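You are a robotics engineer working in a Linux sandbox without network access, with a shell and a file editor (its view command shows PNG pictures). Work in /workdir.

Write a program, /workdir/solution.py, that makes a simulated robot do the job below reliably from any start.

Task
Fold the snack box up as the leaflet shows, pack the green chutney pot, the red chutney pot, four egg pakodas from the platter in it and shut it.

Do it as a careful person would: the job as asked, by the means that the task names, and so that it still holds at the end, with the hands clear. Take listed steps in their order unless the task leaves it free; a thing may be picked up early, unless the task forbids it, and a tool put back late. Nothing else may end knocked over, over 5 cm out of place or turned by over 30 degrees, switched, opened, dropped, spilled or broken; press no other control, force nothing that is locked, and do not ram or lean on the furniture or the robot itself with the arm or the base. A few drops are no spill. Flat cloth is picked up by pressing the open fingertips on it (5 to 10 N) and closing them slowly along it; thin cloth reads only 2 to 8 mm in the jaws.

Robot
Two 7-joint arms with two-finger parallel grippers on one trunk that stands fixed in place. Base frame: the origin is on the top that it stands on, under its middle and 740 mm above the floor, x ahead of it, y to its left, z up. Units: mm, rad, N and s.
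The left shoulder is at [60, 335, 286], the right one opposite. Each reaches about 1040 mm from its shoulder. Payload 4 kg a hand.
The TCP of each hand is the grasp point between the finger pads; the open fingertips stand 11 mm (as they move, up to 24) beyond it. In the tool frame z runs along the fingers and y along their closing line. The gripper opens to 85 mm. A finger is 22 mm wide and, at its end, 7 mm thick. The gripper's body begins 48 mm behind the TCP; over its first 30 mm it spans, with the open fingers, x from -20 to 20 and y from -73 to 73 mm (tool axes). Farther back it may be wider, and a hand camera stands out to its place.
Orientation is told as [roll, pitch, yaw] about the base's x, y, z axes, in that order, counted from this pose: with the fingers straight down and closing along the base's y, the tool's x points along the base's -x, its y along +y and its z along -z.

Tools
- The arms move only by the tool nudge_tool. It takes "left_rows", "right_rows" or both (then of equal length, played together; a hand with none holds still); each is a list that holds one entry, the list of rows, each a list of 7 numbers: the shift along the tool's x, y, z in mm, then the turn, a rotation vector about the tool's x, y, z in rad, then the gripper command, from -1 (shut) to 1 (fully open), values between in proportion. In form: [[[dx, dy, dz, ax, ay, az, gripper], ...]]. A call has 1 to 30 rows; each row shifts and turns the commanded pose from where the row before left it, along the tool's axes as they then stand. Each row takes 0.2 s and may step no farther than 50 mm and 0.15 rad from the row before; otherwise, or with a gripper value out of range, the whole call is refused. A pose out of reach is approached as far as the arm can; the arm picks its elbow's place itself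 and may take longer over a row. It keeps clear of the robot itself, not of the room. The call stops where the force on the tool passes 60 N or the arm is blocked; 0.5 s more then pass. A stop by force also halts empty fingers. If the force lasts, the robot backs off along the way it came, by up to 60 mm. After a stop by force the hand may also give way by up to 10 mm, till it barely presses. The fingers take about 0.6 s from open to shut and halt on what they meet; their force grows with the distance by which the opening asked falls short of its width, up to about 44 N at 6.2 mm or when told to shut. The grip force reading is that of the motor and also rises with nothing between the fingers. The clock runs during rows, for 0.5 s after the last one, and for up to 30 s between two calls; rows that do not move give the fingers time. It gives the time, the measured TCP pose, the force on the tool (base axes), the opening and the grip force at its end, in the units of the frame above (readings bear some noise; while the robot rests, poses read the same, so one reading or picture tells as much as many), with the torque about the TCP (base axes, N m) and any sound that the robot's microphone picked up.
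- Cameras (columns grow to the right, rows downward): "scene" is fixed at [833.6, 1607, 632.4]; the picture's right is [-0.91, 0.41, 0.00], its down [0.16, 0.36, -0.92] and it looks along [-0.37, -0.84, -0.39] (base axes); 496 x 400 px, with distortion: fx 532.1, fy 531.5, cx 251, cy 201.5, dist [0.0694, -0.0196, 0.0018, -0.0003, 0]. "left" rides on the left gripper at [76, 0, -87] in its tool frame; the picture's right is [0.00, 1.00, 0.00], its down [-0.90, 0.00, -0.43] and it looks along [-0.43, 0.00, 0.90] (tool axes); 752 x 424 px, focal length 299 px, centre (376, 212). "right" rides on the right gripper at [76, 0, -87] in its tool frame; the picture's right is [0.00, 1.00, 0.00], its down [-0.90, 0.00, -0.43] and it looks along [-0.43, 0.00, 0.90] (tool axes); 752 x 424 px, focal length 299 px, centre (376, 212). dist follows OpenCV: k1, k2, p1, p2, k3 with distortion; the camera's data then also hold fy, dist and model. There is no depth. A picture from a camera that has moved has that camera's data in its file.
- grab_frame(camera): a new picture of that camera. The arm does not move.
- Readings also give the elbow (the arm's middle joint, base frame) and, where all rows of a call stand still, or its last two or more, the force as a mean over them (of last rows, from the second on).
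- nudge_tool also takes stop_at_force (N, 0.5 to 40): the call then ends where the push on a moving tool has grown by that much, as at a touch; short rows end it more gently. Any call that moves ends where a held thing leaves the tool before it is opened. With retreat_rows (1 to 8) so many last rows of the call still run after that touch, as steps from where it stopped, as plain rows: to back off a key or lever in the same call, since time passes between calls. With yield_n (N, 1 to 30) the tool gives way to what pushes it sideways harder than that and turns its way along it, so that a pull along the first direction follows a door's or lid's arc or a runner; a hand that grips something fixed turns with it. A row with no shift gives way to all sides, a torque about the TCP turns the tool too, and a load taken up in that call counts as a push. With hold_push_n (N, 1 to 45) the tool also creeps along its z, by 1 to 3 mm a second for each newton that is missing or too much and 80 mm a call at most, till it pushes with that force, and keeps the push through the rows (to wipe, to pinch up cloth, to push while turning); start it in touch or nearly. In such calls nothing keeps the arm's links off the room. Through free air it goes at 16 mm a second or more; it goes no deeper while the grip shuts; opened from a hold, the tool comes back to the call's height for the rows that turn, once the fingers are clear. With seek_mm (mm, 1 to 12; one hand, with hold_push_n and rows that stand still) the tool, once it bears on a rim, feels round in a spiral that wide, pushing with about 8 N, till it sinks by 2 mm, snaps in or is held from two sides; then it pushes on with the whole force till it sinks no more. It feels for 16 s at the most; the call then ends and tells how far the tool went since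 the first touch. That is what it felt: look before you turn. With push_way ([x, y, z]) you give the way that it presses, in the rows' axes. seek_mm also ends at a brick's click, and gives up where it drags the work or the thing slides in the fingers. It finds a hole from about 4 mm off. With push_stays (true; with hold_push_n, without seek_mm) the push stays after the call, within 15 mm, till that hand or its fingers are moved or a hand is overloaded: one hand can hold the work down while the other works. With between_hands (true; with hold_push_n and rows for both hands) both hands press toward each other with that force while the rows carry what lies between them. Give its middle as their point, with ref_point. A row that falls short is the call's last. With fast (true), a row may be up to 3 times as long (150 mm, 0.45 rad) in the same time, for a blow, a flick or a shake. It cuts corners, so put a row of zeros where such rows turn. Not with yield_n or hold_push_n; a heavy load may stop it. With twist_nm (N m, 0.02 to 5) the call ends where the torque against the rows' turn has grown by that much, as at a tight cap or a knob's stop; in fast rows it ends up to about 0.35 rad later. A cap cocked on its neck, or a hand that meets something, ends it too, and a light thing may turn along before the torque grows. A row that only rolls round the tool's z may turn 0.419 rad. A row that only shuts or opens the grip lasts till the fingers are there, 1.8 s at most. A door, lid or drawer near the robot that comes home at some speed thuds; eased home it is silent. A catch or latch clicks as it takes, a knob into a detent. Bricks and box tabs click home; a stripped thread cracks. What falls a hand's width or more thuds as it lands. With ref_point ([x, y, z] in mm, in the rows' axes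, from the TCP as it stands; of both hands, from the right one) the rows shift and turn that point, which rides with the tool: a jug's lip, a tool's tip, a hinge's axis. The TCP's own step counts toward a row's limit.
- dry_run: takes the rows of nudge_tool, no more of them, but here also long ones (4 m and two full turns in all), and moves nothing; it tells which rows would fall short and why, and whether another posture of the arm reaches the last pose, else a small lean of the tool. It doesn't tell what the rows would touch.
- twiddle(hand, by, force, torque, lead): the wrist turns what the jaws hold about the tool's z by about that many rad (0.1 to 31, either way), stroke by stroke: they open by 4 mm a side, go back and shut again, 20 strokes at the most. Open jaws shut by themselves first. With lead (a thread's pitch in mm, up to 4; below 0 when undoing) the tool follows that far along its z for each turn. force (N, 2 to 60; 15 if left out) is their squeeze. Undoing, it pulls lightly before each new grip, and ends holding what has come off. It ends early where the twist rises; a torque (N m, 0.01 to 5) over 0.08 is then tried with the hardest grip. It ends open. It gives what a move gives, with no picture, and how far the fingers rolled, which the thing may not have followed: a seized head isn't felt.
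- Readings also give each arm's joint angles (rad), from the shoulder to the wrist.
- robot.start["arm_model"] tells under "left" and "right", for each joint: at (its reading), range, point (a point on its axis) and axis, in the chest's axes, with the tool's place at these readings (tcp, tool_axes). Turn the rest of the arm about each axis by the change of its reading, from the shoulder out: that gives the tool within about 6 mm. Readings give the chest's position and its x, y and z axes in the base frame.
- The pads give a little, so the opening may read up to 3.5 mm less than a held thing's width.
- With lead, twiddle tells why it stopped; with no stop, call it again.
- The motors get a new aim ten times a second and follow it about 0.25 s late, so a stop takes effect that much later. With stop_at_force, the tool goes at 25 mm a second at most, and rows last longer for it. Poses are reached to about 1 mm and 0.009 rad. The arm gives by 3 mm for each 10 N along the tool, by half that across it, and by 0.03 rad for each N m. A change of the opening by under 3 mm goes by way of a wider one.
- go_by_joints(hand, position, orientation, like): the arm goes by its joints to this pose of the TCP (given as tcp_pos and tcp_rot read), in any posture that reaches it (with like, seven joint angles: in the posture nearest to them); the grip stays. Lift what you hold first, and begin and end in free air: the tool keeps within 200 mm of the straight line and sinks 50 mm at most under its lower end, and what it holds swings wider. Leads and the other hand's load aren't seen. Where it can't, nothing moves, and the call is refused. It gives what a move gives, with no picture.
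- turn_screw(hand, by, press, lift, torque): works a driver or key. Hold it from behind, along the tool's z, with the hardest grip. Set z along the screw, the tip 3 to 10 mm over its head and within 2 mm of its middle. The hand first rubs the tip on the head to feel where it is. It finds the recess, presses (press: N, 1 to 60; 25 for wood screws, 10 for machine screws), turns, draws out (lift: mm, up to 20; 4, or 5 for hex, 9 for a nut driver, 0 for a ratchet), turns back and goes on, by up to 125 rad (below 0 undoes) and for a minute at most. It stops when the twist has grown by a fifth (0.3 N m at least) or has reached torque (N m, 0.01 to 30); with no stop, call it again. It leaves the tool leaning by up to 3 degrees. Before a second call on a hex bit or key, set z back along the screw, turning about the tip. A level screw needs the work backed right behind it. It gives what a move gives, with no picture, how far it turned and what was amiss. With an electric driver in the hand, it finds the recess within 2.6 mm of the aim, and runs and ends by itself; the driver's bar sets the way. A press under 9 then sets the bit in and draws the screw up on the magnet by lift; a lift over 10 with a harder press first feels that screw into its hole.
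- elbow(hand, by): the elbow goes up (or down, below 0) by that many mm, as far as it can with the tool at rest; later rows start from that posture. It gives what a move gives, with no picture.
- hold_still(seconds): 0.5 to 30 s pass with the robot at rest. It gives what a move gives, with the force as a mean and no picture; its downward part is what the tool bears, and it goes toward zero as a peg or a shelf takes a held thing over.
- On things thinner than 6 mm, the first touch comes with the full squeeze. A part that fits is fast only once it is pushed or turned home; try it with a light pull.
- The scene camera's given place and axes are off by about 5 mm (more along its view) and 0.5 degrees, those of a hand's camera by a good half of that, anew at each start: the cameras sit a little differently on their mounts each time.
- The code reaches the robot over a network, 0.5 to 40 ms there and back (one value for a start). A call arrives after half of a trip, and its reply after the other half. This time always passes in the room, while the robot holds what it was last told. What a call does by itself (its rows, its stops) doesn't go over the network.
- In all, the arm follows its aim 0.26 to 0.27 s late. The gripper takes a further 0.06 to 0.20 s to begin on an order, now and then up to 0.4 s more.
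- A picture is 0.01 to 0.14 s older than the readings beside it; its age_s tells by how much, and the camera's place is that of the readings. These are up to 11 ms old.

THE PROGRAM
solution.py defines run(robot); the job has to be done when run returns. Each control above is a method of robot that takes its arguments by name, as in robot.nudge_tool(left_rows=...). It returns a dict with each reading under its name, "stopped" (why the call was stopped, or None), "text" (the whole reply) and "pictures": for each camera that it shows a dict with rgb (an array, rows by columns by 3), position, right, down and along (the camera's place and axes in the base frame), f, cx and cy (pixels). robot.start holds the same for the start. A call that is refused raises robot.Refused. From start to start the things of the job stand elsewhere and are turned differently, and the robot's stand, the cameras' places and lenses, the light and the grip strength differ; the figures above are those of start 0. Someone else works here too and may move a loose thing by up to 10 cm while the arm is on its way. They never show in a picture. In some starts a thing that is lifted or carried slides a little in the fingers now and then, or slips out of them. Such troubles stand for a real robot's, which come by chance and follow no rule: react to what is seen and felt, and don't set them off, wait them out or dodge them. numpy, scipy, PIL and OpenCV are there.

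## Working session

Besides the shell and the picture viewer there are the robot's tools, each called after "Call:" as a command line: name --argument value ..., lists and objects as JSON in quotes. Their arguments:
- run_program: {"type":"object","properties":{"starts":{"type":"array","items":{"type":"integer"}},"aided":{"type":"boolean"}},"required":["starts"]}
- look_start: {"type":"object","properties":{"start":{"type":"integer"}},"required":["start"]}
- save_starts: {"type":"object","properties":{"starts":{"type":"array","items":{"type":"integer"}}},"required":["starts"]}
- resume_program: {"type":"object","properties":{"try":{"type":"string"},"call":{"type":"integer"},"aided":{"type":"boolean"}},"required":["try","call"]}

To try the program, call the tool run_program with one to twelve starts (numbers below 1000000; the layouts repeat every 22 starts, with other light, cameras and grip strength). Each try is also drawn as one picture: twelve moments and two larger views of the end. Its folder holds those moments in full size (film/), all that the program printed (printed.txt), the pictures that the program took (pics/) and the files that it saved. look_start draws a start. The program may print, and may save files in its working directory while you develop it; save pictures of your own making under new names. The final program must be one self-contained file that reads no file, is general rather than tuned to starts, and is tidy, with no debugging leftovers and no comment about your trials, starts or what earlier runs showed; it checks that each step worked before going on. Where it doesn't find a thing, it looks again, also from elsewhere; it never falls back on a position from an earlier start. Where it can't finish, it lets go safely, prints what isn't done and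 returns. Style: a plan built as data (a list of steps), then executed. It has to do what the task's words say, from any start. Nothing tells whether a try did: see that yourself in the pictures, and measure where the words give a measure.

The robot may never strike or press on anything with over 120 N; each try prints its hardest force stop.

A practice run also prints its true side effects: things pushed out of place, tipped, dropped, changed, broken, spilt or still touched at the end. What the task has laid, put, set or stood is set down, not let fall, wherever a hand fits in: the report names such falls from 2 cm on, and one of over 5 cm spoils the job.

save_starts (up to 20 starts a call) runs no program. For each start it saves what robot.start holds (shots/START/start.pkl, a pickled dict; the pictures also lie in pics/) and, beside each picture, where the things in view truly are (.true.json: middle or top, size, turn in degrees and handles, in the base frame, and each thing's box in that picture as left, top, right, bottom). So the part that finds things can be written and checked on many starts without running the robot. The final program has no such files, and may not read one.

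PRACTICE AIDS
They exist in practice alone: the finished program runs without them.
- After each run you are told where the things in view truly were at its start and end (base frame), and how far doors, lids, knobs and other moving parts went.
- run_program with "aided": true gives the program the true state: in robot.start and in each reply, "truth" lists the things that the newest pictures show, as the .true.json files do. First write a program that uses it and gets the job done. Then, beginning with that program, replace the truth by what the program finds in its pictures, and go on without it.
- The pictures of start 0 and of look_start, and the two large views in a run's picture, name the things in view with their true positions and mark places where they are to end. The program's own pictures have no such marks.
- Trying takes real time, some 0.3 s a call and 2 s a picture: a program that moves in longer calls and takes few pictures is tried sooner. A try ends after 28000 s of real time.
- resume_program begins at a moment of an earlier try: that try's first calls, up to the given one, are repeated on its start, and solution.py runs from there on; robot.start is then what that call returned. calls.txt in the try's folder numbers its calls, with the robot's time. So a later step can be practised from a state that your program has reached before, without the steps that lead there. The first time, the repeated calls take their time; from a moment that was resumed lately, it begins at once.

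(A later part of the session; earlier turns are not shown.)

```bash
cd /workdir; cat dev/parts/f_steps.py; cat dev/aid.py
```

```text
# ---------------------------------------------------------------- the steps

FRONT_EARS = {'left front ear', 'right front ear'}
SLOTS = np.array([(u, v, CARD) for u in (-53, -3, 46) for v in (-34, 34)])     # where the food is set


def underlay(*names):
    """Points that must lie on the table for work on these panels."""
    outlines = [PANELS[name].outline for name in names]
    return np.vstack([outline.mean(0) + 0.7 * (outline - outline.mean(0)) for outline in outlines])


def swept(name, states):
    return np.vstack([card_points(angles, family(name)) for angles in states])


def flap_stroke(name, corners, states, held, force, places, **more):
    work = flap_choices(name, corners, places).clear_of(states, family(name) | FRONT_EARS)
    return Stroke(work, holding_choices(held).clear_of(states), force, np.cross(PANELS[name].out, UP),
                  sweep=swept(name, states[:1]), support=underlay(held, name), **more)


def fold_stroke(name, angles, until, dwell):
    held = 'lid' if PANELS[name].parent == 'lid' else 'floor'
    places = (-20, 0, 20) if held == 'lid' else (-50, -25, 0, 25, 50)
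    states = [angles, {**angles, name: 90}, {**angles, name: min(until, 150)}]
    start = angles.get(name, 0)
    corners = folding_corners(PANELS[name].width, start, min(until + (6 if start > 30 else 0), 165))
    return flap_stroke(name, corners, states, held, 38, places, peak=-5, dwell=dwell)


def ear_stroke(name, angles):
    states = [{**angles, name: angle} for angle in (angles.get(name, 0), 20, 90)]
    work = ear_choices(name, angles, 142, 84 if 'front' in name else 90).clear_of(states, {name, PANELS[name].parent})
    return Stroke(work, holding_choices().clear_of(states), 20, peak=-6, dwell=8, sweep=swept(name, states))


def front_stroke(name, angles):
    states = [angles, {**angles, name: 90}]
    return flap_stroke(name, front_corners(), states, 'floor', 35, (-40, -20, 0, 20, 40), peak=-6, dwell=8)


def lock_stroke(name, angles):
    front = family(name) | FRONT_EARS
    return Stroke(roll_choices().clear_of([angles], front), locking_choices().clear_of([angles], front), 25)


def raise_stroke(name, angles):
    states = [{**angles, name: wall, 'lid': lid} for wall, lid in ((0, 0), (45, -5), (90, -10))]
    return Stroke(raising_choices(), holding_choices().clear_of(states), 25, peak=-7, dwell=8,
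                  sweep=swept(name, states))


def shut_stroke(name, angles):
    work = shutting_choices()
    states = [{**angles, 'back wall': wall, name: 0} for wall in (20, 50)]
    return Stroke(work, tucking_choices(len(work.openings)), 20, dwell=8, sweep=swept(name, states))


@dataclass
class Fold:
    """A step of the folding. It has worked if its panel then stands at the angle low or more."""
    title: str
    panel: str
    maker: object           # (panel, angles) -> Stroke
    action: str             # the method of Job that plays the stroke
    low: float
    usual: float
    others: dict = field(default_factory=dict)      # the angles at which it usually leaves other panels

    def after(self, angles):
        return {**angles, **self.others, self.panel: self.usual}

    def done(self, angles):
        return angles.get(self.panel, 0) >= self.low


@dataclass
class Pack:
    """A piece of food to be set in the box."""
    title: str
    kind: str
    slot: int

    def after(self, angles):
        return angles


def side_wall(side):
    ears = {f'{side} {end} ear': -44 for end in ('front', 'back')}
    return Fold(f'raise the {side} wall', f'{side} wall', partial(fold_stroke, until=163, dwell=8), 'perform',
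                84, 96, ears)


def ear(side, end):
    return Fold(f'turn the {side} {end} ear in', f'{side} {end} ear', ear_stroke, 'perform', 50, 80,
                {f'{side} wall': 89})


def wing(side):
    return Fold(f'crease the {side} wing', f'{side} wing', partial(fold_stroke, until=150, dwell=8), 'perform',
                84, 88)


# The steps of one entry may be done in any order.
PLAN = [
    [side_wall('left'), side_wall('right')],
    [ear('left', 'front'), ear('right', 'front')],
    [Fold('crease the inner wall', 'inner wall', partial(fold_stroke, until=160, dwell=0), 'perform', 66, 81)],
    [Fold('raise the front wall', 'front wall', front_stroke, 'perform', 40, 54)],
    [Fold('roll the inner wall down till its tabs click', 'front wall', lock_stroke, 'lock', 82, 90,
          {'wall top': 85, 'inner wall': 95, 'left front ear': 90, 'right front ear': 90, 'left wall': 89,
           'right wall': 89})],
    [ear('left', 'back'), ear('right', 'back')],
    [wing('left'), wing('right'),
     Fold("crease the lid's flap", 'lid flap', partial(fold_stroke, until=100, dwell=4), 'perform', 42, 54)],
    [Fold('raise the back wall', 'back wall', raise_stroke, 'perform', 18, 33, {'lid': -3})],
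    [Pack('pack the green chutney pot', 'green', 0)],
    [Pack('pack the red chutney pot', 'red', 1)],
    *([Pack(f'pack egg pakoda {count} of 4', 'pakoda', 1 + count)] for count in (1, 2, 3, 4)),
    [Fold('shut the lid with its flaps inside', 'lid', shut_stroke, 'shut', 86, 91,
          {'back wall': 90, 'lid flap': 90, 'left back ear': 90, 'right back ear': 90})],
]
exec(open('/workdir/dev/lib.py').read())
T0=time.time()
def pname(n): return n[10:].replace('side','wall').replace('lid wing','wing').replace('lid front flap','lid flap')
class Spy:
    """logs calls"""
    def __init__(s,robot):
        s.r=robot; s.start=robot.start; s.Refused=robot.Refused; s.job=None; s.n=0; s.truth={}; s.seen=[]; s.tag=''; s.loud=False; s.clock=0
    def absorb(s,r):
        t=r.get('truth') or []; s.seen=t['things'] if isinstance(t,dict) else t
        for x in s.seen: s.truth[x['name']]=x
    def __getattr__(s,k):
        f=getattr(s.r,k)
        def g(**kw):
            r=f(**kw); s.n+=1; j=s.job; s.clock=r.get('clock',s.clock)
            if k=='grab_frame':
                s.absorb(r); p=dict(r['pictures'][kw['camera']]); p['rgb']=cv2.imencode('.png',p['rgb'])[1]
                pickle.dump(dict(shot=p,camera=kw['camera'],truth=s.seen,all=dict(s.truth),tag=s.tag,reading={a:b for a,b in {**j.arms.reading,**r}.items() if a not in('pictures','truth','arm_model')},
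                    box=j.box,angles=dict(j.angles),packed=dict(j.packed),room=None if j.room is None else (j.room.leaflet,j.room.platter,j.room.table)),open(f"p{s.n:03d}_{kw['camera']}.pkl",'wb'))
            else:
                odd=[l[:140] for l in r['text'].split('\n') if l and not l.startswith(('left_','right_','clock','chest','left joints','right joints','stopped'))]
                o=f"#{s.n} t{r['clock']:.0f} {k[:4]}{len((kw.get('left_rows') or kw.get('right_rows') or [[]])[0])}"
                B=j.box if j is not None and j.box is not None else np.eye(4)
                for h in HANDS:
                    if h+'_rows' in kw or kw.get('hand')==h or k=='hold_still' or (j and h in j.arms.pressing):
                        R=Rotation.from_euler('xyz',r[h+'_tcp_rot']).as_matrix()@DOWN_POSE
                        tp=carry(np.linalg.inv(B),(np.array(r[h+'_tcp_pos'])+R[:,2]*fingertip(r[h+'_opening']))[None])[0]
                        F=B[:3,:3].T@r[h+'_ft_force']
                        o+=f" | {h[0].upper()} {tp[0]:.0f},{tp[1]:.0f},{tp[2]:.0f} F{F[0]:.0f},{F[1]:.0f},{F[2]:.0f} w{r[h+'_opening']:.0f} g{r[h+'_finger_force']:.0f} de{np.linalg.norm(arm_spheres(h,posture_for(h,pose(r[h+'_tcp_pos'],R))[0])[2]-r[h+'_elbow']):.0f}"
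                o=' '.join([o,(r['stopped'] or '')[:110],*odd]); log(o)
                pickle.dump({'n':s.n,**{a:b for a,b in r.items() if a not in('pictures','truth')}},open('log.pkl','ab'))
                if s.loud or r['stopped'] and 'left the tool' not in r['stopped'] and 'stop_at_force' not in kw: print(o)
            return r
        return g
def log(o): open('log.txt','a').write(o+'\n')
def true_angles(things): return {pname(x['name']):x['now'] for x in things if 'now' in x}
def true_box(seen,all_):
    """box pose from hinge pivots"""
    b=next((x for x in seen if x['name']=='snack box'),None)
    if b is None: return None
    M=tpose(b,-90); A=[np.zeros(2)]; Bp=[b['centre'][:2]]; F=panel_frames(true_angles(all_.values()))
    for x in seen:
        n=pname(x['name'])
        if n in('left wall','right wall','front wall','back wall','lid','lid flap','inner wall') and 'pivot' in x:
            A.append(carry(F[n],PANELS[n].hinge[None])[0,:2]); Bp.append(x['pivot'][:2])
    A=np.array(A); Bp=np.array(Bp,float)
    if len(A)>2 and np.abs(carry(M,np.c_[A,0*A[:,0]])[:,:2]-Bp).max()<8:
        a=A-A.mean(0); c=Bp-Bp.mean(0); h=np.degrees(np.arctan2((a[:,0]*c[:,1]-a[:,1]*c[:,0]).sum(),(a*c).sum()))
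        M=flat_pose(*(Bp.mean(0)-turn(UP,h)[:2,:2]@A.mean(0)),h)
    return M
def short(n): return {'left wing':'lwg','right wing':'rwg'}.get(n) or ''.join(w[0] for w in n.split())
KIND={'green chutney pot':'green','red chutney pot':'red','egg pakoda':'pakoda'}
def true_food(seen): return [(KIND[x['name']],np.array([*x['centre'][:2],x['foot_top_z'][0]],float)) for x in seen if x['name'] in KIND]
class TrueEyes:
    def __init__(s,robot,arms): s.spy,s.arms=robot,arms; s.last=None
    def first(s,c): return Picture(c,s.spy.start['pictures'][c])
    def take(s,c):
        p=Picture(c,s.spy.grab_frame(camera=c)['pictures'][c]); p.seen=s.spy.seen; return p
    def survey(s,pics):
        s.spy.absorb(s.spy.start); c=s.spy.truth['snack box']['centre']; L=layouts()
        return world(min(L,key=lambda n:np.linalg.norm(np.subtract(L[n]['snack box']['centre'],c))))
    def place(s,pics):
        return next((b for b in (true_box(p.seen,s.spy.truth) for p in pics) if b is not None),None)
    def calibrate(s,pics,room,box): return s.place(pics[::-1])
    def track_room(s,pic,room,box,angles):
        T={x['name']:tpose(x) for x in pic.seen if x['name'] in('platter','snack box leaflet')}; new=replace(room,leaflet=T.get('snack box leaflet',room.leaflet),platter=T.get('platter',room.platter))
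        return new if max(abs(new.leaflet-room.leaflet).max(),abs(new.platter-room.platter).max())>4 else room
    def find_box(s,pics,room,box,angles,panels):
        b=s.place(pics[::-1]); a=true_angles(s.spy.truth.values())
        return None if b is None else (b,angles|{n:a[n] for n in panels})
    def track_box(s,hands,room,box,angles):
        s.spy.tag='glance'; pics=[s.take(h) for h in hands]; s.spy.tag=''; b=s.place(pics); return s.place([s.take('scene')]) if b is None else b
    def find_food(s,pic,room,box): return room,true_food(pic.seen)
    def track_food(s,hand,kind,foot):
        s.spy.tag='food'; p=s.take(hand); s.spy.tag=''
        return next((f for k,f in true_food(p.seen) if k==kind and np.linalg.norm(f-foot)<20),None)
def keep(j):
    a=j.arms; e=j.eyes
    pickle.dump(dict(box=j.box,angles=j.angles,packed=j.packed,room=(j.room.leaflet,j.room.platter,j.room.table),todo=[[t.title for t in g] for g in j.todo],opening=a.opening,swivel=dict(ELBOW_SWIVEL),truth=j.robot.truth,
        eyes={k:v for k,v in vars(e).items() if k in('mounts','kinds')}),open(f'state_{j.robot.n}.pkl','wb'))
def restore(j,run,call):
    st=pickle.load(open(f'/workdir/runs/{run}/state_{call}.pkl','rb')); by={t.title:t for g in PLAN for t in g}
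    j.box,j.angles,j.packed,j.room=st['box'],st['angles'],st['packed'],Room(*st['room']); j.todo=[[by[t] for t in g] for g in st['todo']]
    j.arms.opening=st['opening']; ELBOW_SWIVEL.update(st['swivel']); j.robot.truth=st['truth']; j.robot.n+=call; vars(j.eyes).update(st['eyes'])
    j.survey=lambda:None; j.stand_up=j.calibrate=lambda h:None
def dev_run(robot,true_eyes=False,resume=None,until=None,loud=False):
    global Eyes,Job
    spy=Spy(robot); spy.loud=loud
    if true_eyes: Eyes=TrueEyes
    if resume: spy.start=spy.hold_still(seconds=0.5)
    Base=Job
    class DevJob(Base):
        def __init__(j,r):
            Base.__init__(j,r); j.robot=r; spy.job=j; j.told={}; j.line=[]
            if resume: restore(j,*resume)
        def report(j,what):
            a=true_angles(spy.truth.values()); ch=' '.join(f'{short(k)}{v:.0f}'+(f'/{j.angles.get(k,0):.0f}' if abs(v-j.angles.get(k,0))>2.5 else '') for k,v in a.items() if abs(v-j.told.get(k,0))>3.5)
            j.told.update({k:v for k,v in a.items() if abs(v-j.told.get(k,0))>3.5}); b=true_box(spy.seen,spy.truth)
            o=f"@{spy.n} {what}: {ch}"+(f" e{displacement(b,j.box):.1f}" if b is not None and not true_eyes else ''); log(o+f' t{spy.clock:.0f} [{time.time()-T0:.0f}s]'); j.line.append(o); keep(j)
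        def tick_off(j,step):
            Base.tick_off(j,step); j.report(short(getattr(step,'panel','pack')))
            if until and step.title.startswith(until): raise Trouble('dev stop')
        def calibrate(j,h): Base.calibrate(j,h); j.report('cal')
        def move_box(j): Base.move_box(j); j.report('move '+','.join(str(round(x)) for x in flat_place(j.box)))
        def recover(j,step):
            r=Base.recover(j,step); j.report('recover'); return r
    Job=DevJob
    try: final_run(spy)
    finally: print(' | '.join(spy.job.line),f'[t{spy.clock:.0f}, {time.time()-T0:.0f}s]')
final_run=run
def load(f):
    d=pickle.load(open(f,'rb')); d['shot']['rgb']=cv2.imdecode(d['shot']['rgb'],1); return d
```

```bash
cd /workdir; cat dev/parts/g_job.py
```

```text
# ---------------------------------------------------------------- the job

CARRY_HEIGHT = 70.0     # how high the food is lifted on its way
FOOD_OPENING = 64.0
ATTEMPTS = 4


def hovering(tool, opening, rise=0.0):
    """The pose at least some way straight above, with the fingertips over the walls."""
    tip = tool[2, 3] + fingertip(opening) * tool[2, 2] - tip_reach(tool[:3, :3], UP, opening)
    return shifted(tool, max(rise, HOVER - tip) * UP)


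def displacement(first, second):
    """How far the corners of the box's floor lie apart at two places."""
    corners = PANELS['floor'].outline
    return np.linalg.norm(carry(first, corners) - carry(second, corners), axis=1).max()


def azimuth_of(way):
    return np.degrees(np.arctan2(way[1], way[0]))


class Job:
    def __init__(self, robot):
        self.arms = Arms(robot)
        self.eyes = Eyes(robot, self.arms)
        self.rng = np.random.default_rng(0)
        self.room = self.box = None
        self.angles, self.packed = {}, {}
        self.todo = [list(steps) for steps in PLAN]
        self.failures = 0

    # ---- getting about

    def travel(self, goals, openings=None, carrying=None):
        arms = self.arms
        arms.settle()
        starts = {hand: arms.tool(hand) for hand in HANDS}
        openings = arms.opening | (openings or {})
        widest = {hand: max(openings[hand], arms.opening[hand]) for hand in HANDS}
        free = [hand for hand in HANDS if hand in goals or starts[hand][2, 3] > HOVER + 15]
        route = Route(self.room, self.box, self.angles, widest, free, carrying).plan(starts, goals, self.rng)
        if carrying:
            arms.follow(route, openings, carrying=True)
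        else:
            arms.follow(route, openings, stride=75, swing=0.3, fast=True)

    def let_go(self):
        """Lifts a hand that holds the box down."""
        arms = self.arms
        for hand, seat in list(arms.pressing.items()):
            del arms.pressing[hand]
            goal = shifted(hovering(seat, arms.opening[hand], 14), 8 * UP)
            for path in ([shifted(seat, 14 * UP), goal], [goal]):
                arms.settle()
                if arms.tool(hand)[2, 3] < goal[2, 3] - 8:
                    arms.follow({hand: path})

    def back_off(self):
        """Opens fingers that pinch something and lifts both hands off the work."""
        arms = self.arms
        for hand in (hand for hand in HANDS if hand not in arms.pressing):
            arms.settle()
            if arms.width(hand) > 1.2 and arms.squeeze(hand) > 4:
                arms.play({hand: [arms.aim[hand]] * 4}, {hand: min(max(34, arms.width(hand) + 12), FULL_OPENING)})
            arms.play({hand: [hovering(arms.aim[hand], arms.opening[hand], 15)]})
        self.let_go()

    def make_way(self, worker, tools, target=None):
        """A goal for the idle hand, if it would be in the way of the other one at these poses, or in its view of a
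        target."""
        arms, idle = self.arms, other(worker)
        bodies = self.room.freedom(worker, tools, hand_spheres(FULL_OPENING))[1].reshape(-1, 3)
        radii = np.tile(BODY_RADII, len(tools))
        if target is not None:
            bodies = np.vstack([bodies, np.linspace((tools[0] @ CAMERA_POSE)[:3, 3], target, 4)[1:]])
            radii = np.r_[radii, 70, 130, 170]
        azimuths = azimuth_of(self.box[:3, 3] - SHOULDER[idle]) + np.sign(SHOULDER[idle][1]) * np.arange(-10, 101, 10)
        spots = np.array([arms.tool(idle)] + [
            pose(SHOULDER[idle] * [1, 1, 0] + reach * level(azimuth) + height * UP, tool_axes(-UP, level(azimuth + roll)))
            for azimuth, reach, height, roll in product(azimuths, range(300, 630, 80), (180, 260, 340), (-70, 0, 70))])
        free, body = self.room.freedom(idle, spots, hand_spheres(arms.opening[idle]))
        apart = sphere_gap(body, BODY_RADII, bodies, radii)
        apart = np.minimum(apart, card_gap(carry(np.linalg.inv(self.box), body), BODY_RADII, self.angles) + 15)
        if apart[0] > 25 and spots[0, 2, 3] > 110:
            return {}
        inside = np.minimum(self.room.on_table(spots[:, None, :3, 3]) + 150, -self.room.depth(spots[:, :3, 3]))
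        scores = (np.minimum(np.minimum(apart - 25, inside), 15) + 5 * np.minimum(free - 12, 0)
                  - 3 * travel_time(idle, spots[0], spots))
        return {idle: spots[1 + scores[1:].argmax()]}

    # ---- looking

    def go_and_view(self, points, unlike=(), hands=HANDS, distances=(280, 350)):
        """Takes a hand to where its camera sees some points well, and gives the picture. Views like those of the
        pictures in unlike count for less."""
        arms, options = self.arms, []
        self.let_go()
        for hand in hands:
            tools, costs = viewpoints(hand, points.mean(0), distances)
            free, body = self.room.freedom(hand, tools, hand_spheres(FULL_OPENING))
            free = np.minimum(free, card_gap(carry(np.linalg.inv(self.box), body), BODY_RADII, self.angles) - 10)
            scores = (30 * share_in_view(tools, points, arms.opening[hand]) - costs + 0.3 * np.minimum(free, 12)
                      - travel_time(hand, arms.tool(hand), tools))
            for picture in unlike:
                scores -= 3 * ((tools @ CAMERA_POSE)[:, :3, 0] @ picture.place[:3, 0] + 1) ** 2
            options += [(score, hand, tool) for score, tool in zip(scores[free > 2], tools[free > 2])]
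        for _, hand, tool in sorted(options, key=lambda option: -option[0])[:24:4]:
            try:
                self.travel({hand: tool, **self.make_way(hand, tool[None], points.mean(0))})
                return self.eyes.take(hand)
            except NoWay:
                continue
        raise Trouble('no hand can get a view of the work')

    def inspect(self, panels=()):
        """Looks at the box from above, to find its place and the angles of some of its panels."""
        shown = set().union({'floor'}, *(family(name) | {PANELS[name].parent} for name in panels)) if panels else PANELS
        pictures = []
        for attempt in range(ATTEMPTS):
            points = carry(self.box, card_points(self.angles, sorted(shown), 45))
            pictures.append(self.go_and_view(points, pictures, distances=(400, 470) if attempt else (280, 350)))
            scene = self.eyes.take('scene')
            self.room = self.eyes.track_room(scene, self.room, self.box, self.angles)
            found = self.eyes.find_box([*pictures[-2:], scene], self.room, self.box, self.angles, panels)
            if found:
                self.box, self.angles = found
                return
        raise Trouble('the box is not to be seen')

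    def glance(self, hands):
        """Makes sure from where the hands hover that the box has not been moved."""
        place = self.eyes.track_box(hands, self.room, self.box, self.angles)
        if place is None or displacement(place, self.box) > 12:
            raise Trouble('the box is not where it was')
        self.box = place

    # ---- getting ready

    def survey(self):
        """Finds the blank, the leaflet, the platter and the table; the hands look about if that takes more."""
        arms = self.arms
        pictures = [self.eyes.first(camera) for camera in ('scene', *HANDS)]
        for swing in (0, 40, -80, 40):
            if swing:
                arms.follow({hand: [arms.aim[hand] @ pose([0, 0, 0], turn(UP, swing))] for hand in HANDS})
                pictures = [self.eyes.take(camera) for camera in ('scene', *HANDS)] + pictures[1:]
            found = self.eyes.survey(pictures)
            if found:
                self.box, self.room = found
                return
        raise Trouble('the blank, the platter and the leaflet are not all to be seen')

    def stand_up(self, hand):
        """Brings an arm that starts folded up at the side over to the work, in the posture the planning assumes."""
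        arms, start = self.arms, self.arms.tool(hand)
        elbow = arm_spheres(hand, posture_for(hand, start)[0])[2]
        if np.linalg.norm(elbow - arms.reading[f'{hand}_elbow']) < 80 and arms.reading[f'{hand}_joint angles'][1] > 0:
            return
        height = LEAFLET[2] + 70
        arms.follow({hand: [shifted(start, (height - start[2, 3]) * UP - 57 * self.room.leaflet[:3, 1])]})
        azimuth = azimuth_of(self.box[:3, 3] - SHOULDER[hand])
        for rise, reach, short in product((0, 50), (500, 570), (5, 12, 22)):
            way = level(azimuth + np.sign(SHOULDER[hand][1]) * short)
            spot = SHOULDER[hand] * [1, 1, 0] + reach * way + (height + rise) * UP
            with suppress(arms.robot.Refused):
                return arms.raise_elbow(hand, pose(spot, tool_axes(-UP, way)))
        raise Trouble(f'the {hand} arm finds no way to the work')

    def calibrate(self, hand):
        """Learns how a hand's camera sits on its mount, from views of the blank that differ in their turn."""
        for _ in range(ATTEMPTS):
            pictures = []
            for distances in ((200, 260), (330, 400), (200, 260)):
                points = carry(self.box, card_points(self.angles, step=45))
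                pictures.append(self.go_and_view(points, pictures, [hand], distances))
            place = self.eyes.calibrate(pictures, self.room, self.box)
            if place is not None:
                self.box = place
                return
            self.inspect()
        raise Trouble(f'the {hand} camera does not see the blank well')

    # ---- sliding the box

    def slide(self, hand, grip, places, opening):
        """Leads the box through some places by a pinched wall, or with the fingertips pressing on its floor."""
        arms, pinching = self.arms, opening == PINCH_OPENING
        goals = {hand: hovering(self.box @ grip[0], opening), **self.make_way(hand, places[::3] @ grip[1])}
        self.travel(goals, {hand: opening})
        self.glance([hand])
        arms.follow({hand: self.box @ grip[[0, 1, 1]]})
        if pinching:
            arms.grip(hand, 0)
            if not 1 < arms.width(hand) < 14:
                raise Trouble('the fingers have missed the wall')
        try:
            arms.follow({hand: shifted(places, (1.5 if pinching else -5) * UP) @ grip[1]}, carrying=pinching)
        finally:
            self.box = flat_pose(*flat_place(arms.tool(hand) @ np.linalg.inv(grip[1])))
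        arms.follow({hand: self.box @ grip[[1, 1, 1, 1, 0]]}, {hand: [0, 18, 18, 18, 18] if pinching else opening})

    def move_box(self):
        """Slides the box to where the hands have room for the steps that are due, and for the next ones too."""
        angles, later = self.angles, []
        for before, steps in zip(self.todo, self.todo[1:]):
            for step in before:
                angles = step.after(angles)
            if len(later) < 5 and (isinstance(before[0], Fold) or isinstance(steps[0], Fold)):
                later += [self.stroke_for(step, angles) for step in steps]
        slides = Slides(self.room, self.box, self.angles, 18 if self.packed else 26)
        node = slides.best_for([self.stroke_for(step, self.angles) for step in self.todo[0]], later)
        if node is None:
            raise Trouble('there is no place for the box where the hands have room')
        for leg in slides.legs_to(node):
            self.slide(*leg, slides.grips.openings[0])
            self.inspect()

    def stroke_for(self, step, angles):
        if isinstance(step, Fold):
            return step.maker(step.panel, angles)
        spots = carry(self.room.platter, np.array(list(product((-40, 40), (-80, 80), [25]))))
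        tools = np.array([[pose(spot, leaning(lean, azimuth, level(azimuth + 90))) for spot in spots]
                          for lean, azimuth in product((0, 20), range(0, 360, 30))])
        bare = replace(self.room, platter_height=-99)
        reach = {hand: bare.freedom(hand, tools, hand_spheres(FOOD_OPENING))[0].max(0).min() for hand in HANDS}
        return Stroke(packing_choices(SLOTS), hands=[hand for hand in HANDS if reach[hand] >= min(0, max(reach.values()))])

    def room_for(self, step):
        """Whether the hands have room for a step here, and how well."""
        pick = self.stroke_for(step, self.angles).best(self.room, self.box, self.effort)
        return (pick.room > 0, pick.score) if pick else (False, -np.inf)

    # ---- strokes

    def effort(self, hand, tools):
        """What it costs to get to some poses. After a failure, chance has a say, so that other stances get a try."""
        return 1.5 * travel_time(hand, self.arms.tool(hand), tools) + self.rng.uniform(0, 2 * self.failures, len(tools))

    def hold_down(self, hand, seat, force):
        arms = self.arms
        arms.settle()
        arms.follow({hand: [shifted(seat, rise * UP) for rise in (12, 4, -2)]})
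        arms.pressing[hand] = seat
        arms.press(hand, force)
        if arms.force(hand)[2] < 0.6 * force:
            raise Trouble('the holding hand finds nothing to press on')

    def begin(self, stroke):
        """Takes the hands to a stroke and holds the box down; gives the working hand and both hands' paths."""
        pick = stroke.best(self.room, self.box, self.effort)
        if pick is None or pick.room < -6:
            raise Trouble('the hands have no room there')
        worker, holder = pick.hand, other(pick.hand)
        paths = {worker: stroke.work.paths[pick.work], holder: stroke.hold.paths[pick.hold]}
        openings = {worker: stroke.work.openings[0], holder: stroke.hold.openings[0]}
        self.travel({hand: hovering(self.box @ paths[hand][0], openings[hand]) for hand in HANDS}, openings)
        self.glance([holder, worker])
        self.hold_down(holder, self.box @ paths[holder][0], stroke.force)
        return worker, self.box @ paths[worker], self.box @ paths[holder]

    def perform(self, stroke):
        """Plays a stroke up to its peak, lets the crease set there and plays the rest."""
        (hand, path, _), openings = self.begin(stroke), stroke.work.openings
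        self.arms.follow({hand: path[:stroke.peak]}, {hand: openings[:stroke.peak]})
        if not openings.any():
            self.push_home(hand)
        if stroke.dwell:
            self.arms.wait(stroke.dwell)
        self.arms.follow({hand: path[stroke.peak:]}, {hand: openings[stroke.peak:]})

    def push_home(self, hand):
        """Makes up for the arm's give, till the fingertip stands where it was sent."""
        arms, tip = self.arms, fingertip(0) * UP[None]
        wanted = carry(arms.aim[hand], tip)[0]
        for _ in range(3):
            missing = wanted - carry(arms.tool(hand), tip)[0]
            if np.linalg.norm(missing) < 1.8 or np.linalg.norm(arms.force(hand)) > 28:
                break
            arms.follow({hand: [shifted(arms.aim[hand], 1.3 * missing)]})

    def lock(self, stroke):
        """Rolls the inner wall down and presses on it, while the fingers sweep its tabs to their slots."""
        arms = self.arms
        fork, path, holds = self.begin(stroke)
        presser = other(fork)
        arms.heard.clear()
        arms.follow({fork: path}, {fork: stroke.work.openings})
        self.let_go()
        self.travel({presser: shifted(holds[-1], 22 * UP)})
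        self.hold_down(presser, holds[-1], 37)
        for opening in (7.5, 4, 15, 6, 0, 15, 5, 15, 0, 15):
            if arms.heard.count('click') < 2:
                arms.grip(fork, opening)
        arms.grip(fork, 34)
        self.let_go()
        arms.follow({fork: [shifted(path[-1], rise * UP) for rise in (20, 56)]})

    def shut(self, stroke):
        """Leads the lid over and presses it home; the other hand holds the box, then tucks the flap in."""
        arms = self.arms
        pusher, path, tucks = self.begin(stroke)
        tucker, handover = other(pusher), len(path) - len(TUCKING) - 3
        arms.follow({pusher: path[:handover]})
        del arms.pressing[tucker]
        arms.settle()
        arms.follow({tucker: [shifted(arms.tool(tucker), 24 * UP)]})
        arms.settle()
        arms.follow({pusher: path[handover:-3], tucker: tucks[handover:-3]}, stride=12)
        arms.wait(stroke.dwell)
        arms.follow({pusher: path[-3:]})

    def fold(self, step):
        getattr(self, step.action)(self.stroke_for(step, self.angles))
        self.angles = step.after(self.angles)
        self.inspect([step.panel])
        if not step.done(self.angles):
            raise Trouble(f'the {step.panel} stands at {self.angles[step.panel]:.0f} degrees')

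    # ---- the food

    def find_food(self, kind):
        """Where a piece of a kind stands that is not yet packed, and where the other pieces stand."""
        pictures = []
        for attempt in range(ATTEMPTS):
            points = carry(self.room.platter, np.array(list(product((-1, 0, 1), (-1, 0, 1), [1]))) * PLATTER)
            if attempt:
                points = np.linspace(points, carry(self.box, SLOTS[[0, 1, 2, 3, 4, 5, 0, 1, 2]]), 4)[attempt]
            pictures.append(self.go_and_view(points, pictures, distances=(420, 490) if attempt else (280, 350)))
            self.room, pieces = self.eyes.find_food(pictures[-1], self.room, self.box)
            stowed = carry(self.box, SLOTS[list(self.packed)])
            for index, (what, foot) in enumerate(pieces):
                if what == kind and (np.linalg.norm(stowed - foot, axis=1) > 20).all():
                    return foot, np.array([spot for _, spot in pieces[:index] + pieces[index + 1:]]).reshape(-1, 3)
        raise Trouble(f'no {kind} piece is to be seen')

    def food_grips(self, foot, neighbours, slot):
        """The hand, and its poses for taking a piece of food and for setting it down at a slot in the box."""
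        ways, options = packing_choices(SLOTS[[slot]]), []
        bare = replace(self.room, platter_height=-99)
        stands = np.array([pose(foot, turn(UP, azimuth)) @ pose(-SLOTS[slot]) for azimuth in range(0, 360, 10)])
        puts, takes = self.box @ ways.keys, stands @ ways.keys
        for hand in HANDS:
            free, body = bare.freedom(hand, takes, hand_spheres(FOOD_OPENING))
            free = np.minimum(free, card_gap(carry(np.linalg.inv(self.box), body), BODY_RADII, self.angles) + 8)
            if len(neighbours):
                free = np.minimum(free, sphere_gap(body[..., :10, :], HAND_RADII[:10], neighbours + 13 * UP, 14))
            free = np.minimum(np.minimum(free, bare.freedom(hand, puts, ways.spheres)[0]), 15)
            scores = (free + 3 * np.minimum(free, 0) - ways.costs[:, None] - travel_time(hand, puts, takes)
                      - travel_time(hand, self.arms.tool(hand), takes))
            way, stand = np.unravel_index(scores.argmax(), scores.shape)
            options.append((scores.max(), free[way, stand], hand, takes[way, stand], puts[way, 0]))
        _, free, hand, take, put = max(options, key=lambda option: option[0])
        if free < -8:
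            raise Trouble('the food is out of reach')
        return hand, take, put

    def pack(self, step):
        arms = self.arms
        foot, neighbours = self.find_food(step.kind)
        hand, take, put = self.food_grips(foot, neighbours, step.slot)
        self.travel({hand: shifted(take, CARRY_HEIGHT * UP), **self.make_way(hand, np.array([take, put]))},
                    {hand: FOOD_OPENING})
        seen = self.eyes.track_food(hand, step.kind, foot)
        if seen is None:
            raise Trouble('the food is not where it was')
        take = shifted(take, seen - foot)
        arms.follow({hand: [shifted(take, rise * UP) for rise in (45, 20, 0, 0)]})
        arms.grasp(hand)
        try:
            arms.follow({hand: [shifted(take, rise * UP) for rise in (8, 30, CARRY_HEIGHT)]}, carrying=True)
            self.travel({hand: shifted(put, CARRY_HEIGHT * UP)}, carrying=hand)
            put = np.linalg.inv(self.box) @ put
            self.glance([hand])
            arms.set_down(hand, self.box @ put)
        except Trouble:
            self.put_back(hand, take)
            raise
        if self.eyes.track_food(hand, step.kind, carry(self.box, SLOTS)[step.slot]) is None:
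            raise Trouble('the food does not lie at its place in the box')
        self.packed[step.slot] = step.kind

    def put_back(self, hand, take):
        """Sets a piece that is still in the fingers down where it was taken, or else right below."""
        arms = self.arms
        if arms.holds_food(hand):
            try:
                self.travel({hand: shifted(take, CARRY_HEIGHT * UP)}, carrying=hand)
            except Trouble:
                take = shifted(arms.tool(hand), (FOOD_HEIGHT / 2 - arms.tool(hand)[2, 3]) * UP)
            arms.set_down(hand, take, arms.tool(hand)[2, 3] - take[2, 3])

    # ---- the whole of it

    def next_step(self):
        """The due step that is easiest here. The box is moved first if a step does not fit, and as early as can be,
        since it gets about less easily with each panel that stands up."""
        steps = self.todo[0]
        fits = [self.room_for(step) for step in steps]
        if not (all if steps in PLAN else any)(fit for fit, _ in fits):
            self.move_box()
            fits = [self.room_for(step) for step in steps]
        return steps[fits.index(max(fits))]

    def tick_off(self, step):
        self.failures = 0
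        self.todo[0].remove(step)
        if not self.todo[0]:
            self.todo.pop(0)

    def recover(self, step):
        """Gets clear after a failure and takes stock; tells whether the step has worked after all."""
        self.back_off()
        self.inspect([step.panel] if isinstance(step, Fold) else [])
        return isinstance(step, Fold) and step.done(self.angles)

    def work(self):
        self.survey()
        for hand in HANDS:
            self.stand_up(hand)
        for hand in HANDS:
            self.calibrate(hand)
        step = None
        while self.todo:
            try:
                if not (self.failures and self.recover(step)):
                    step = None
                    step = self.next_step()
                    (self.fold if isinstance(step, Fold) else self.pack)(step)
                self.tick_off(step)
            except Trouble as trouble:
                print(f'{step.title if step else "move the box"}: {trouble}')
                self.failures += 1
                if self.failures > ATTEMPTS:
                    raise Trouble('too many attempts have failed') from trouble


def run(robot):
    job = Job(robot)
    try:
        job.work()
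        print('The box is folded, packed and shut.')
    except (Trouble, robot.Refused) as trouble:
        with suppress(Trouble, robot.Refused):
            job.back_off()
        print(f'Stopped, since {trouble}. Not done:', '; '.join(step.title for steps in job.todo for step in steps))
```

```bash
cd /workdir; for s in 13 4 3; do echo "== $s"; grep -n '^@' runs/062_start$s/log.txt | cut -c1-150; done
```

```text
== 13
6:@8 cal:  t21 [28s]
10:@14 cal:  t29 [46s]
16:@22 move 280,427,19:  t52 [95s]
26:@35 recover: lfe-12/0 lw76 lbe-12/0 t77 [145s]
38:@50 rw: rfe-45 rw96 rbe-45 t110 [219s]
51:@66 lw: lfe-45 lw96 lbe-45 t139 [280s]
62:@80 rfe: rfe82 rw88 t172 [352s]
74:@95 lfe: lfe81 lw89 t206 [442s]
83:@107 iw: iw76 t227 [493s]
97:@126 recover: fw51 lw86/89 t258 [578s]
98:@126 fw:  t258 [578s]
115:@146 fw: iw90/95 wt90/85 fw90 rfe90 lfe90 lw89 t288 [654s]
123:@156 move 249,222,-112:  t326 [744s]
134:@170 rbe: rbe80 t359 [822s]
141:@179 recover:  t382 [864s]
148:@188 recover:  t407 [913s]
155:@197 recover:  t433 [965s]
162:@206 recover:  t460 [1021s]
== 4
5:@7 cal:  t17 [26s]
9:@13 cal:  t25 [40s]
16:@22 move 179,-120,73:  t51 [92s]
29:@38 lw: lfe-45 lw96 lbe-45 t87 [171s]
36:@47 move 215,-141,80: lw90/96 t110 [210s]
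49:@63 rw: rw96 rfe-45 t140 [277s]
60:@77 lfe: lfe82 rbe-45 t176 [351s]
71:@91 rfe: rw87 rfe85 t210 [444s]
81:@104 iw: wt7/0 iw74 t235 [506s]
94:@120 fw: fw51 t269 [586s]
121:@152 recover: wt45/85 t311 [694s]
143:@177 fw: fw90 wt80/85 iw100/95 rfe90 t348 [789s]
150:@186 move 280,37,67: lfe90 t371 [836s]
158:@197 recover:  t381 [855s]
164:@206 recover:  t391 [873s]
170:@215 recover:  t400 [891s]
176:@224 recover:  t410 [910s]
== 3
6:@8 cal:  t21 [28s]
10:@14 cal:  t30 [42s]
16:@22 move 285,368,54:  t58 [96s]
30:@41 recover: lw9 t93 [162s]
36:@49 move 264,374,51:  t118 [212s]
48:@64 lw: lfe-44 lw95 lbe-44 t153 [281s]
55:@73 move 363,331,26: lw90/95 t173 [321s]
69:@90 rw: rfe-44 rbe-44 rw95 t205 [400s]
80:@104 rfe: rfe80 rw89 t237 [481s]
91:@118 lfe: lfe80 t268 [550s]
104:@134 iw: iw81 t294 [612s]
120:@155 recover: wt7/0 t327 [699s]
131:@169 fw: fw54 rfe88/80 lw84/89 rw83/89 t354 [767s]
159:@202 recover: lfe88 wt40/85 lw89 rw89 t396 [871s]
179:@227 recover: iw89/95 wt90/85 t428 [947s]
204:@255 fw: fw90 t466 [1040s]
211:@264 move 446,372,-14:  t488 [1088s]
225:@283 recover: rbe80 t524 [1176s]
226:@283 rbe:  t524 [1176s]
240:@302 recover: lbe80 t561 [1270s]
241:@302 lbe:  t561 [1270s]
248:@311 move 507,348,-15:  t583 [1316s]
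259:@325 lwg: lwg85 t614 [1391s]
272:@341 rwg: rwg90 t645 [1470s]
281:@353 recover:  t663 [1519s]
293:@368 lf: lf46 t688 [1581s]
304:@382 bw: wt80/85 bw28 lf56/46 t714 [1637s]
315:@396 p: iw99/95 t733 [1672s]
326:@410 p:  t750 [1703s]
337:@424 p:  t770 [1739s]
349:@439 p:  t791 [1775s]
360:@453 p:  t809 [1809s]
372:@468 p:  t827 [1841s]
379:@477 move 296,453,-56: lf50/46 t852 [1891s]
393:@496 recover: l68 lf-5/90 t887 [2001s]
407:@515 recover:  t923 [2105s]
421:@534 recover:  t958 [2198s]
435:@553 recover:  t995 [2291s]
```

```bash
cd /workdir; sed -n 98,115p runs/062_start13/log.txt | cut -c1-210; echo; sed -n 94,143p runs/062_start4/log.txt | cut -c1-170; ls runs/062_start4 | head -20; ls runs/062_start4/film | head
```

```text
@126 fw:  t258 [578s]
#127 t261 nudg10 | L 126,23,90 F1,1,-1 w57 g0 de145 | R -43,-21,79 F-0,-1,0 w0 g15 de89  stops so far: 1, the hardest at 60 N
#130 t263 nudg4 | R -45,-21,9 F-2,-2,5 w0 g11 de98  stops so far: 1, the hardest at 60 N
#131 t264 nudg5 | R -45,-21,9 F-4,-1,25 w0 g11 de98  stops so far: 1, the hardest at 60 N
#132 t268 nudg17 | L 84,22,28 F-5,-1,10 w20 g17 de137 | R -45,-21,9 F-5,0,26 w0 g11 de98  stops so far: 1, the hardest at 60 N
#133 t271 nudg3 | R -45,-26,65 F0,-0,0 w0 g15 de89  stops so far: 1, the hardest at 60 N
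#134 t272 nudg1 | R -46,-21,84 F-1,-0,-0 w0 g15 de88  stops so far: 1, the hardest at 60 N
#135 t274 nudg3 | R 87,-41,88 F0,1,0 w0 g15 de44  stops so far: 1, the hardest at 60 N
#136 t275 nudg3 | R 87,-42,66 F0,-0,3 w0 g15 de46  stops so far: 1, the hardest at 60 N
#137 t276 nudg5 | R 87,-43,65 F-1,4,28 w0 g16 de50  stops so far: 1, the hardest at 60 N
#138 t278 nudg4 | L 89,22,25 F4,2,1 w10 g6 de141 | R 86,-43,65 F-4,4,34 w0 g15 de54  stops so far: 1, the hardest at 60 N
#139 t280 nudg4 | L 89,22,24 F5,1,0 w10 g11 de141 | R 85,-43,62 F-6,2,37 w0 g15 de51  heard: click, click stops so far: 1, the hardest at 60 N
#140 t282 nudg4 | L 89,22,26 F-0,0,1 w34 g0 de141 | R 87,-43,60 F-4,5,35 w0 g14 de53  stops so far: 1, the hardest at 60 N
#141 t283 nudg2 | R 87,-50,60 F-0,3,10 w0 g15 de38  stops so far: 1, the hardest at 60 N
#142 t284 nudg1 | R 90,-47,79 F1,1,0 w0 g15 de40  stops so far: 1, the hardest at 60 N
#143 t286 nudg2 | L 85,22,80 F-1,0,0 w34 g0 de146  stops so far: 1, the hardest at 60 N
#144 t288 nudg6 | L 29,-13,197 F1,-0,-0 w34 g0 de261 | R -16,-205,237 F-0,-0,1 w0 g15 de28  stops so far: 1, the hardest at 60 N
@146 fw: iw90/95 wt90/85 fw90 rfe90 lfe90 lw89 t288 [654s]

@120 fw: fw51 t269 [586s]
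#121 t272 nudg8 | L 128,23,88 F-1,-1,1 w55 g0 de113 | R -46,-31,75 F-0,-1,1 w0 g19 de115 
#124 t273 nudg4 | R -46,-31,5 F0,0,6 w0 g13 de114 
#125 t274 nudg5 | R -46,-31,5 F-2,2,24 w0 g13 de113 
#126 t279 nudg17 | L 83,19,33 F0,1,11 w21 g20 de195 | R -46,-31,5 F-1,2,24 w0 g13 de112 
#127 t280 nudg3 | R -45,-34,76 F1,-0,-0 w0 g18 de116 
#128 t282 nudg3 | R 88,-64,86 F0,0,0 w0 g19 de126 
#129 t283 nudg3 | R 87,-64,63 F-2,1,9 w0 g18 de134 
#130 t284 nudg5 | R 88,-64,62 F-5,9,36 w0 g18 de131 
#131 t286 nudg4 | L 86,19,28 F3,-0,2 w11 g8 de195 | R 87,-65,61 F-6,6,36 w0 g18 de134 
#132 t287 nudg4 | L 86,19,28 F4,-1,2 w10 g13 de195 | R 86,-66,60 F-9,6,36 w0 g19 de131 
#133 t290 nudg4 | L 87,18,28 F0,0,2 w18 g5 de193 | R 88,-66,57 F-6,6,36 w0 g19 de134 
#134 t291 nudg4 | L 86,18,29 F-0,0,4 w17 g21 de193 | R 87,-67,57 F-8,4,37 w0 g18 de134 
#135 t293 nudg4 | L 87,18,29 F-1,0,3 w17 g21 de193 | R 87,-67,57 F-7,4,36 w0 g19 de134 
#136 t294 nudg4 | L 87,19,27 F1,-0,0 w18 g6 de194 | R 88,-67,57 F-7,5,36 w0 g19 de131 
#137 t296 nudg4 | L 86,19,28 F1,0,-1 w16 g18 de194 | R 87,-67,57 F-7,5,36 w0 g19 de132 
#138 t297 nudg4 | L 87,19,28 F2,-1,-0 w16 g4 de193 | R 87,-67,57 F-7,4,37 w0 g18 de132 
#139 t298 nudg4 | L 87,19,28 F0,-0,0 w16 g23 de193 | R 87,-67,57 F-7,4,37 w0 g18 de132 
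#140 t300 nudg4 | L 87,19,28 F1,1,0 w17 g3 de195 | R 88,-67,57 F-5,4,36 w0 g18 de131 
#141 t301 nudg4 | L 86,19,28 F0,-1,0 w34 g0 de191 | R 89,-68,57 F-4,4,35 w0 g19 de131 
#142 t302 nudg2 | R 85,-62,71 F-0,0,0 w0 g19 de135 
#143 t303 nudg1 | R 86,-65,83 F0,-0,0 w0 g18 de137 
#144 t304 nudg2 | L 88,22,80 F-0,-0,-0 w34 g0 de193 
#145 t309 nudg18 | L 89,-162,319 F0,-1,-1 w34 g0 de101 | R -16,-17,254 F-0,-0,0 w0 g19 de44 
#148 t309 nudg1 | L 84,-159,334 F0,0,-0 w34 g0 de99 
#149 t310 nudg1 | R -17,-12,269 F-0,-0,-1 w0 g18 de45 
#150 t311 nudg1 | R -8,-14,250 F-1,0,0 w0 g18 de34 
@152 recover: wt45/85 t311 [694s]
#153 t314 nudg30 | L 113,-148,362 F-1,-0,-0 w56 g0 de98 | R -46,-39,198 F1,-1,-0 w0 g19 de24  left hand out of reach, approached as far as the arm can: row 7 (row 7: join
#156 t316 nudg9 | R -11,-33,5 F-2,1,6 w0 g13 de105 
#157 t318 nudg5 | R -12,-33,5 F-2,4,23 w0 g13 de106 
#158 t325 nudg30 | L 82,24,27 F3,-0,1 w21 g2 de128 | R -11,-33,5 F-2,4,23 w0 g13 de106 stopped in row 30 (left hand): the held thing left the tool; the commanded pose is 
#159 t327 nudg4 | L 86,23,24 F3,3,4 w13 g4 de129 | R -11,-33,5 F-2,2,24 w0 g13 de106 
#160 t328 nudg3 | R -10,-33,73 F-1,0,-1 w0 g19 de109 
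#161 t329 nudg1 | R -10,-32,83 F-0,-0,-1 w0 g19 de106 
#162 t330 nudg2 | R 87,-64,85 F0,0,1 w0 g19 de120 
#163 t331 nudg3 | R 88,-64,61 F0,-2,3 w0 g18 de118 
#164 t332 nudg5 | R 91,-65,59 F-0,8,37 w0 g19 de118 
#165 t334 nudg4 | L 85,21,24 F1,-0,-1 w12 g11 de131 | R 91,-65,59 F0,7,36 w0 g19 de118 
#166 t336 nudg4 | L 85,21,24 F-0,-3,-1 w9 g16 de129 | R 94,-68,53 F5,7,35 w0 g19 de118 
#167 t337 nudg4 | L 85,22,24 F-0,0,-0 w14 g0 de131 | R 94,-68,53 F7,6,35 w0 g19 de118 
#168 t339 nudg4 | L 85,22,24 F-1,-1,0 w9 g9 de130 | R 94,-68,53 F5,6,35 w0 g18 de118 
#169 t340 nudg4 | L 85,21,24 F-1,-1,0 w9 g23 de128 | R 94,-68,52 F6,4,35 w0 g19 de119 
#170 t342 nudg4 | L 85,22,24 F-0,-0,0 w14 g0 de128 | R 94,-68,52 F6,4,34 w0 g19 de120  heard: click, click
#171 t343 nudg4 | L 85,22,25 F0,0,1 w34 g0 de126 | R 94,-68,52 F5,3,36 w0 g18 de120 
#172 t344 nudg2 | R 81,-64,69 F-1,-0,0 w0 g18 de121 
#173 t345 nudg1 | R 88,-64,84 F1,1,1 w0 g19 de124 
#174 t346 nudg2 | L 88,22,81 F-1,0,1 w34 g0 de128 
#175 t348 nudg8 | L 246,17,157 F-1,-0,0 w34 g0 de48 | R -18,-12,183 F-1,-1,1 w0 g19 de9 
@177 fw: fw90 wt80/85 iw100/95 rfe90 t348 [789s]
calls.txt
film
film.png
log.pkl
log.txt
p003_left.pkl
p005_left.pkl
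p007_left.pkl
p009_right.pkl
p011_right.pkl
p013_right.pkl
p015_left.pkl
p021_left.pkl
p022_scene.pkl
p024_left.pkl
p025_right.pkl
p037_left.pkl
p038_scene.pkl
p040_right.pkl
p046_left.pkl
00_0s.png
01_41s.png
02_69s.png
03_100s.png
04_124s.png
05_157s.png
06_204s.png
07_249s.png
08_300s.png
09_346s.png
```

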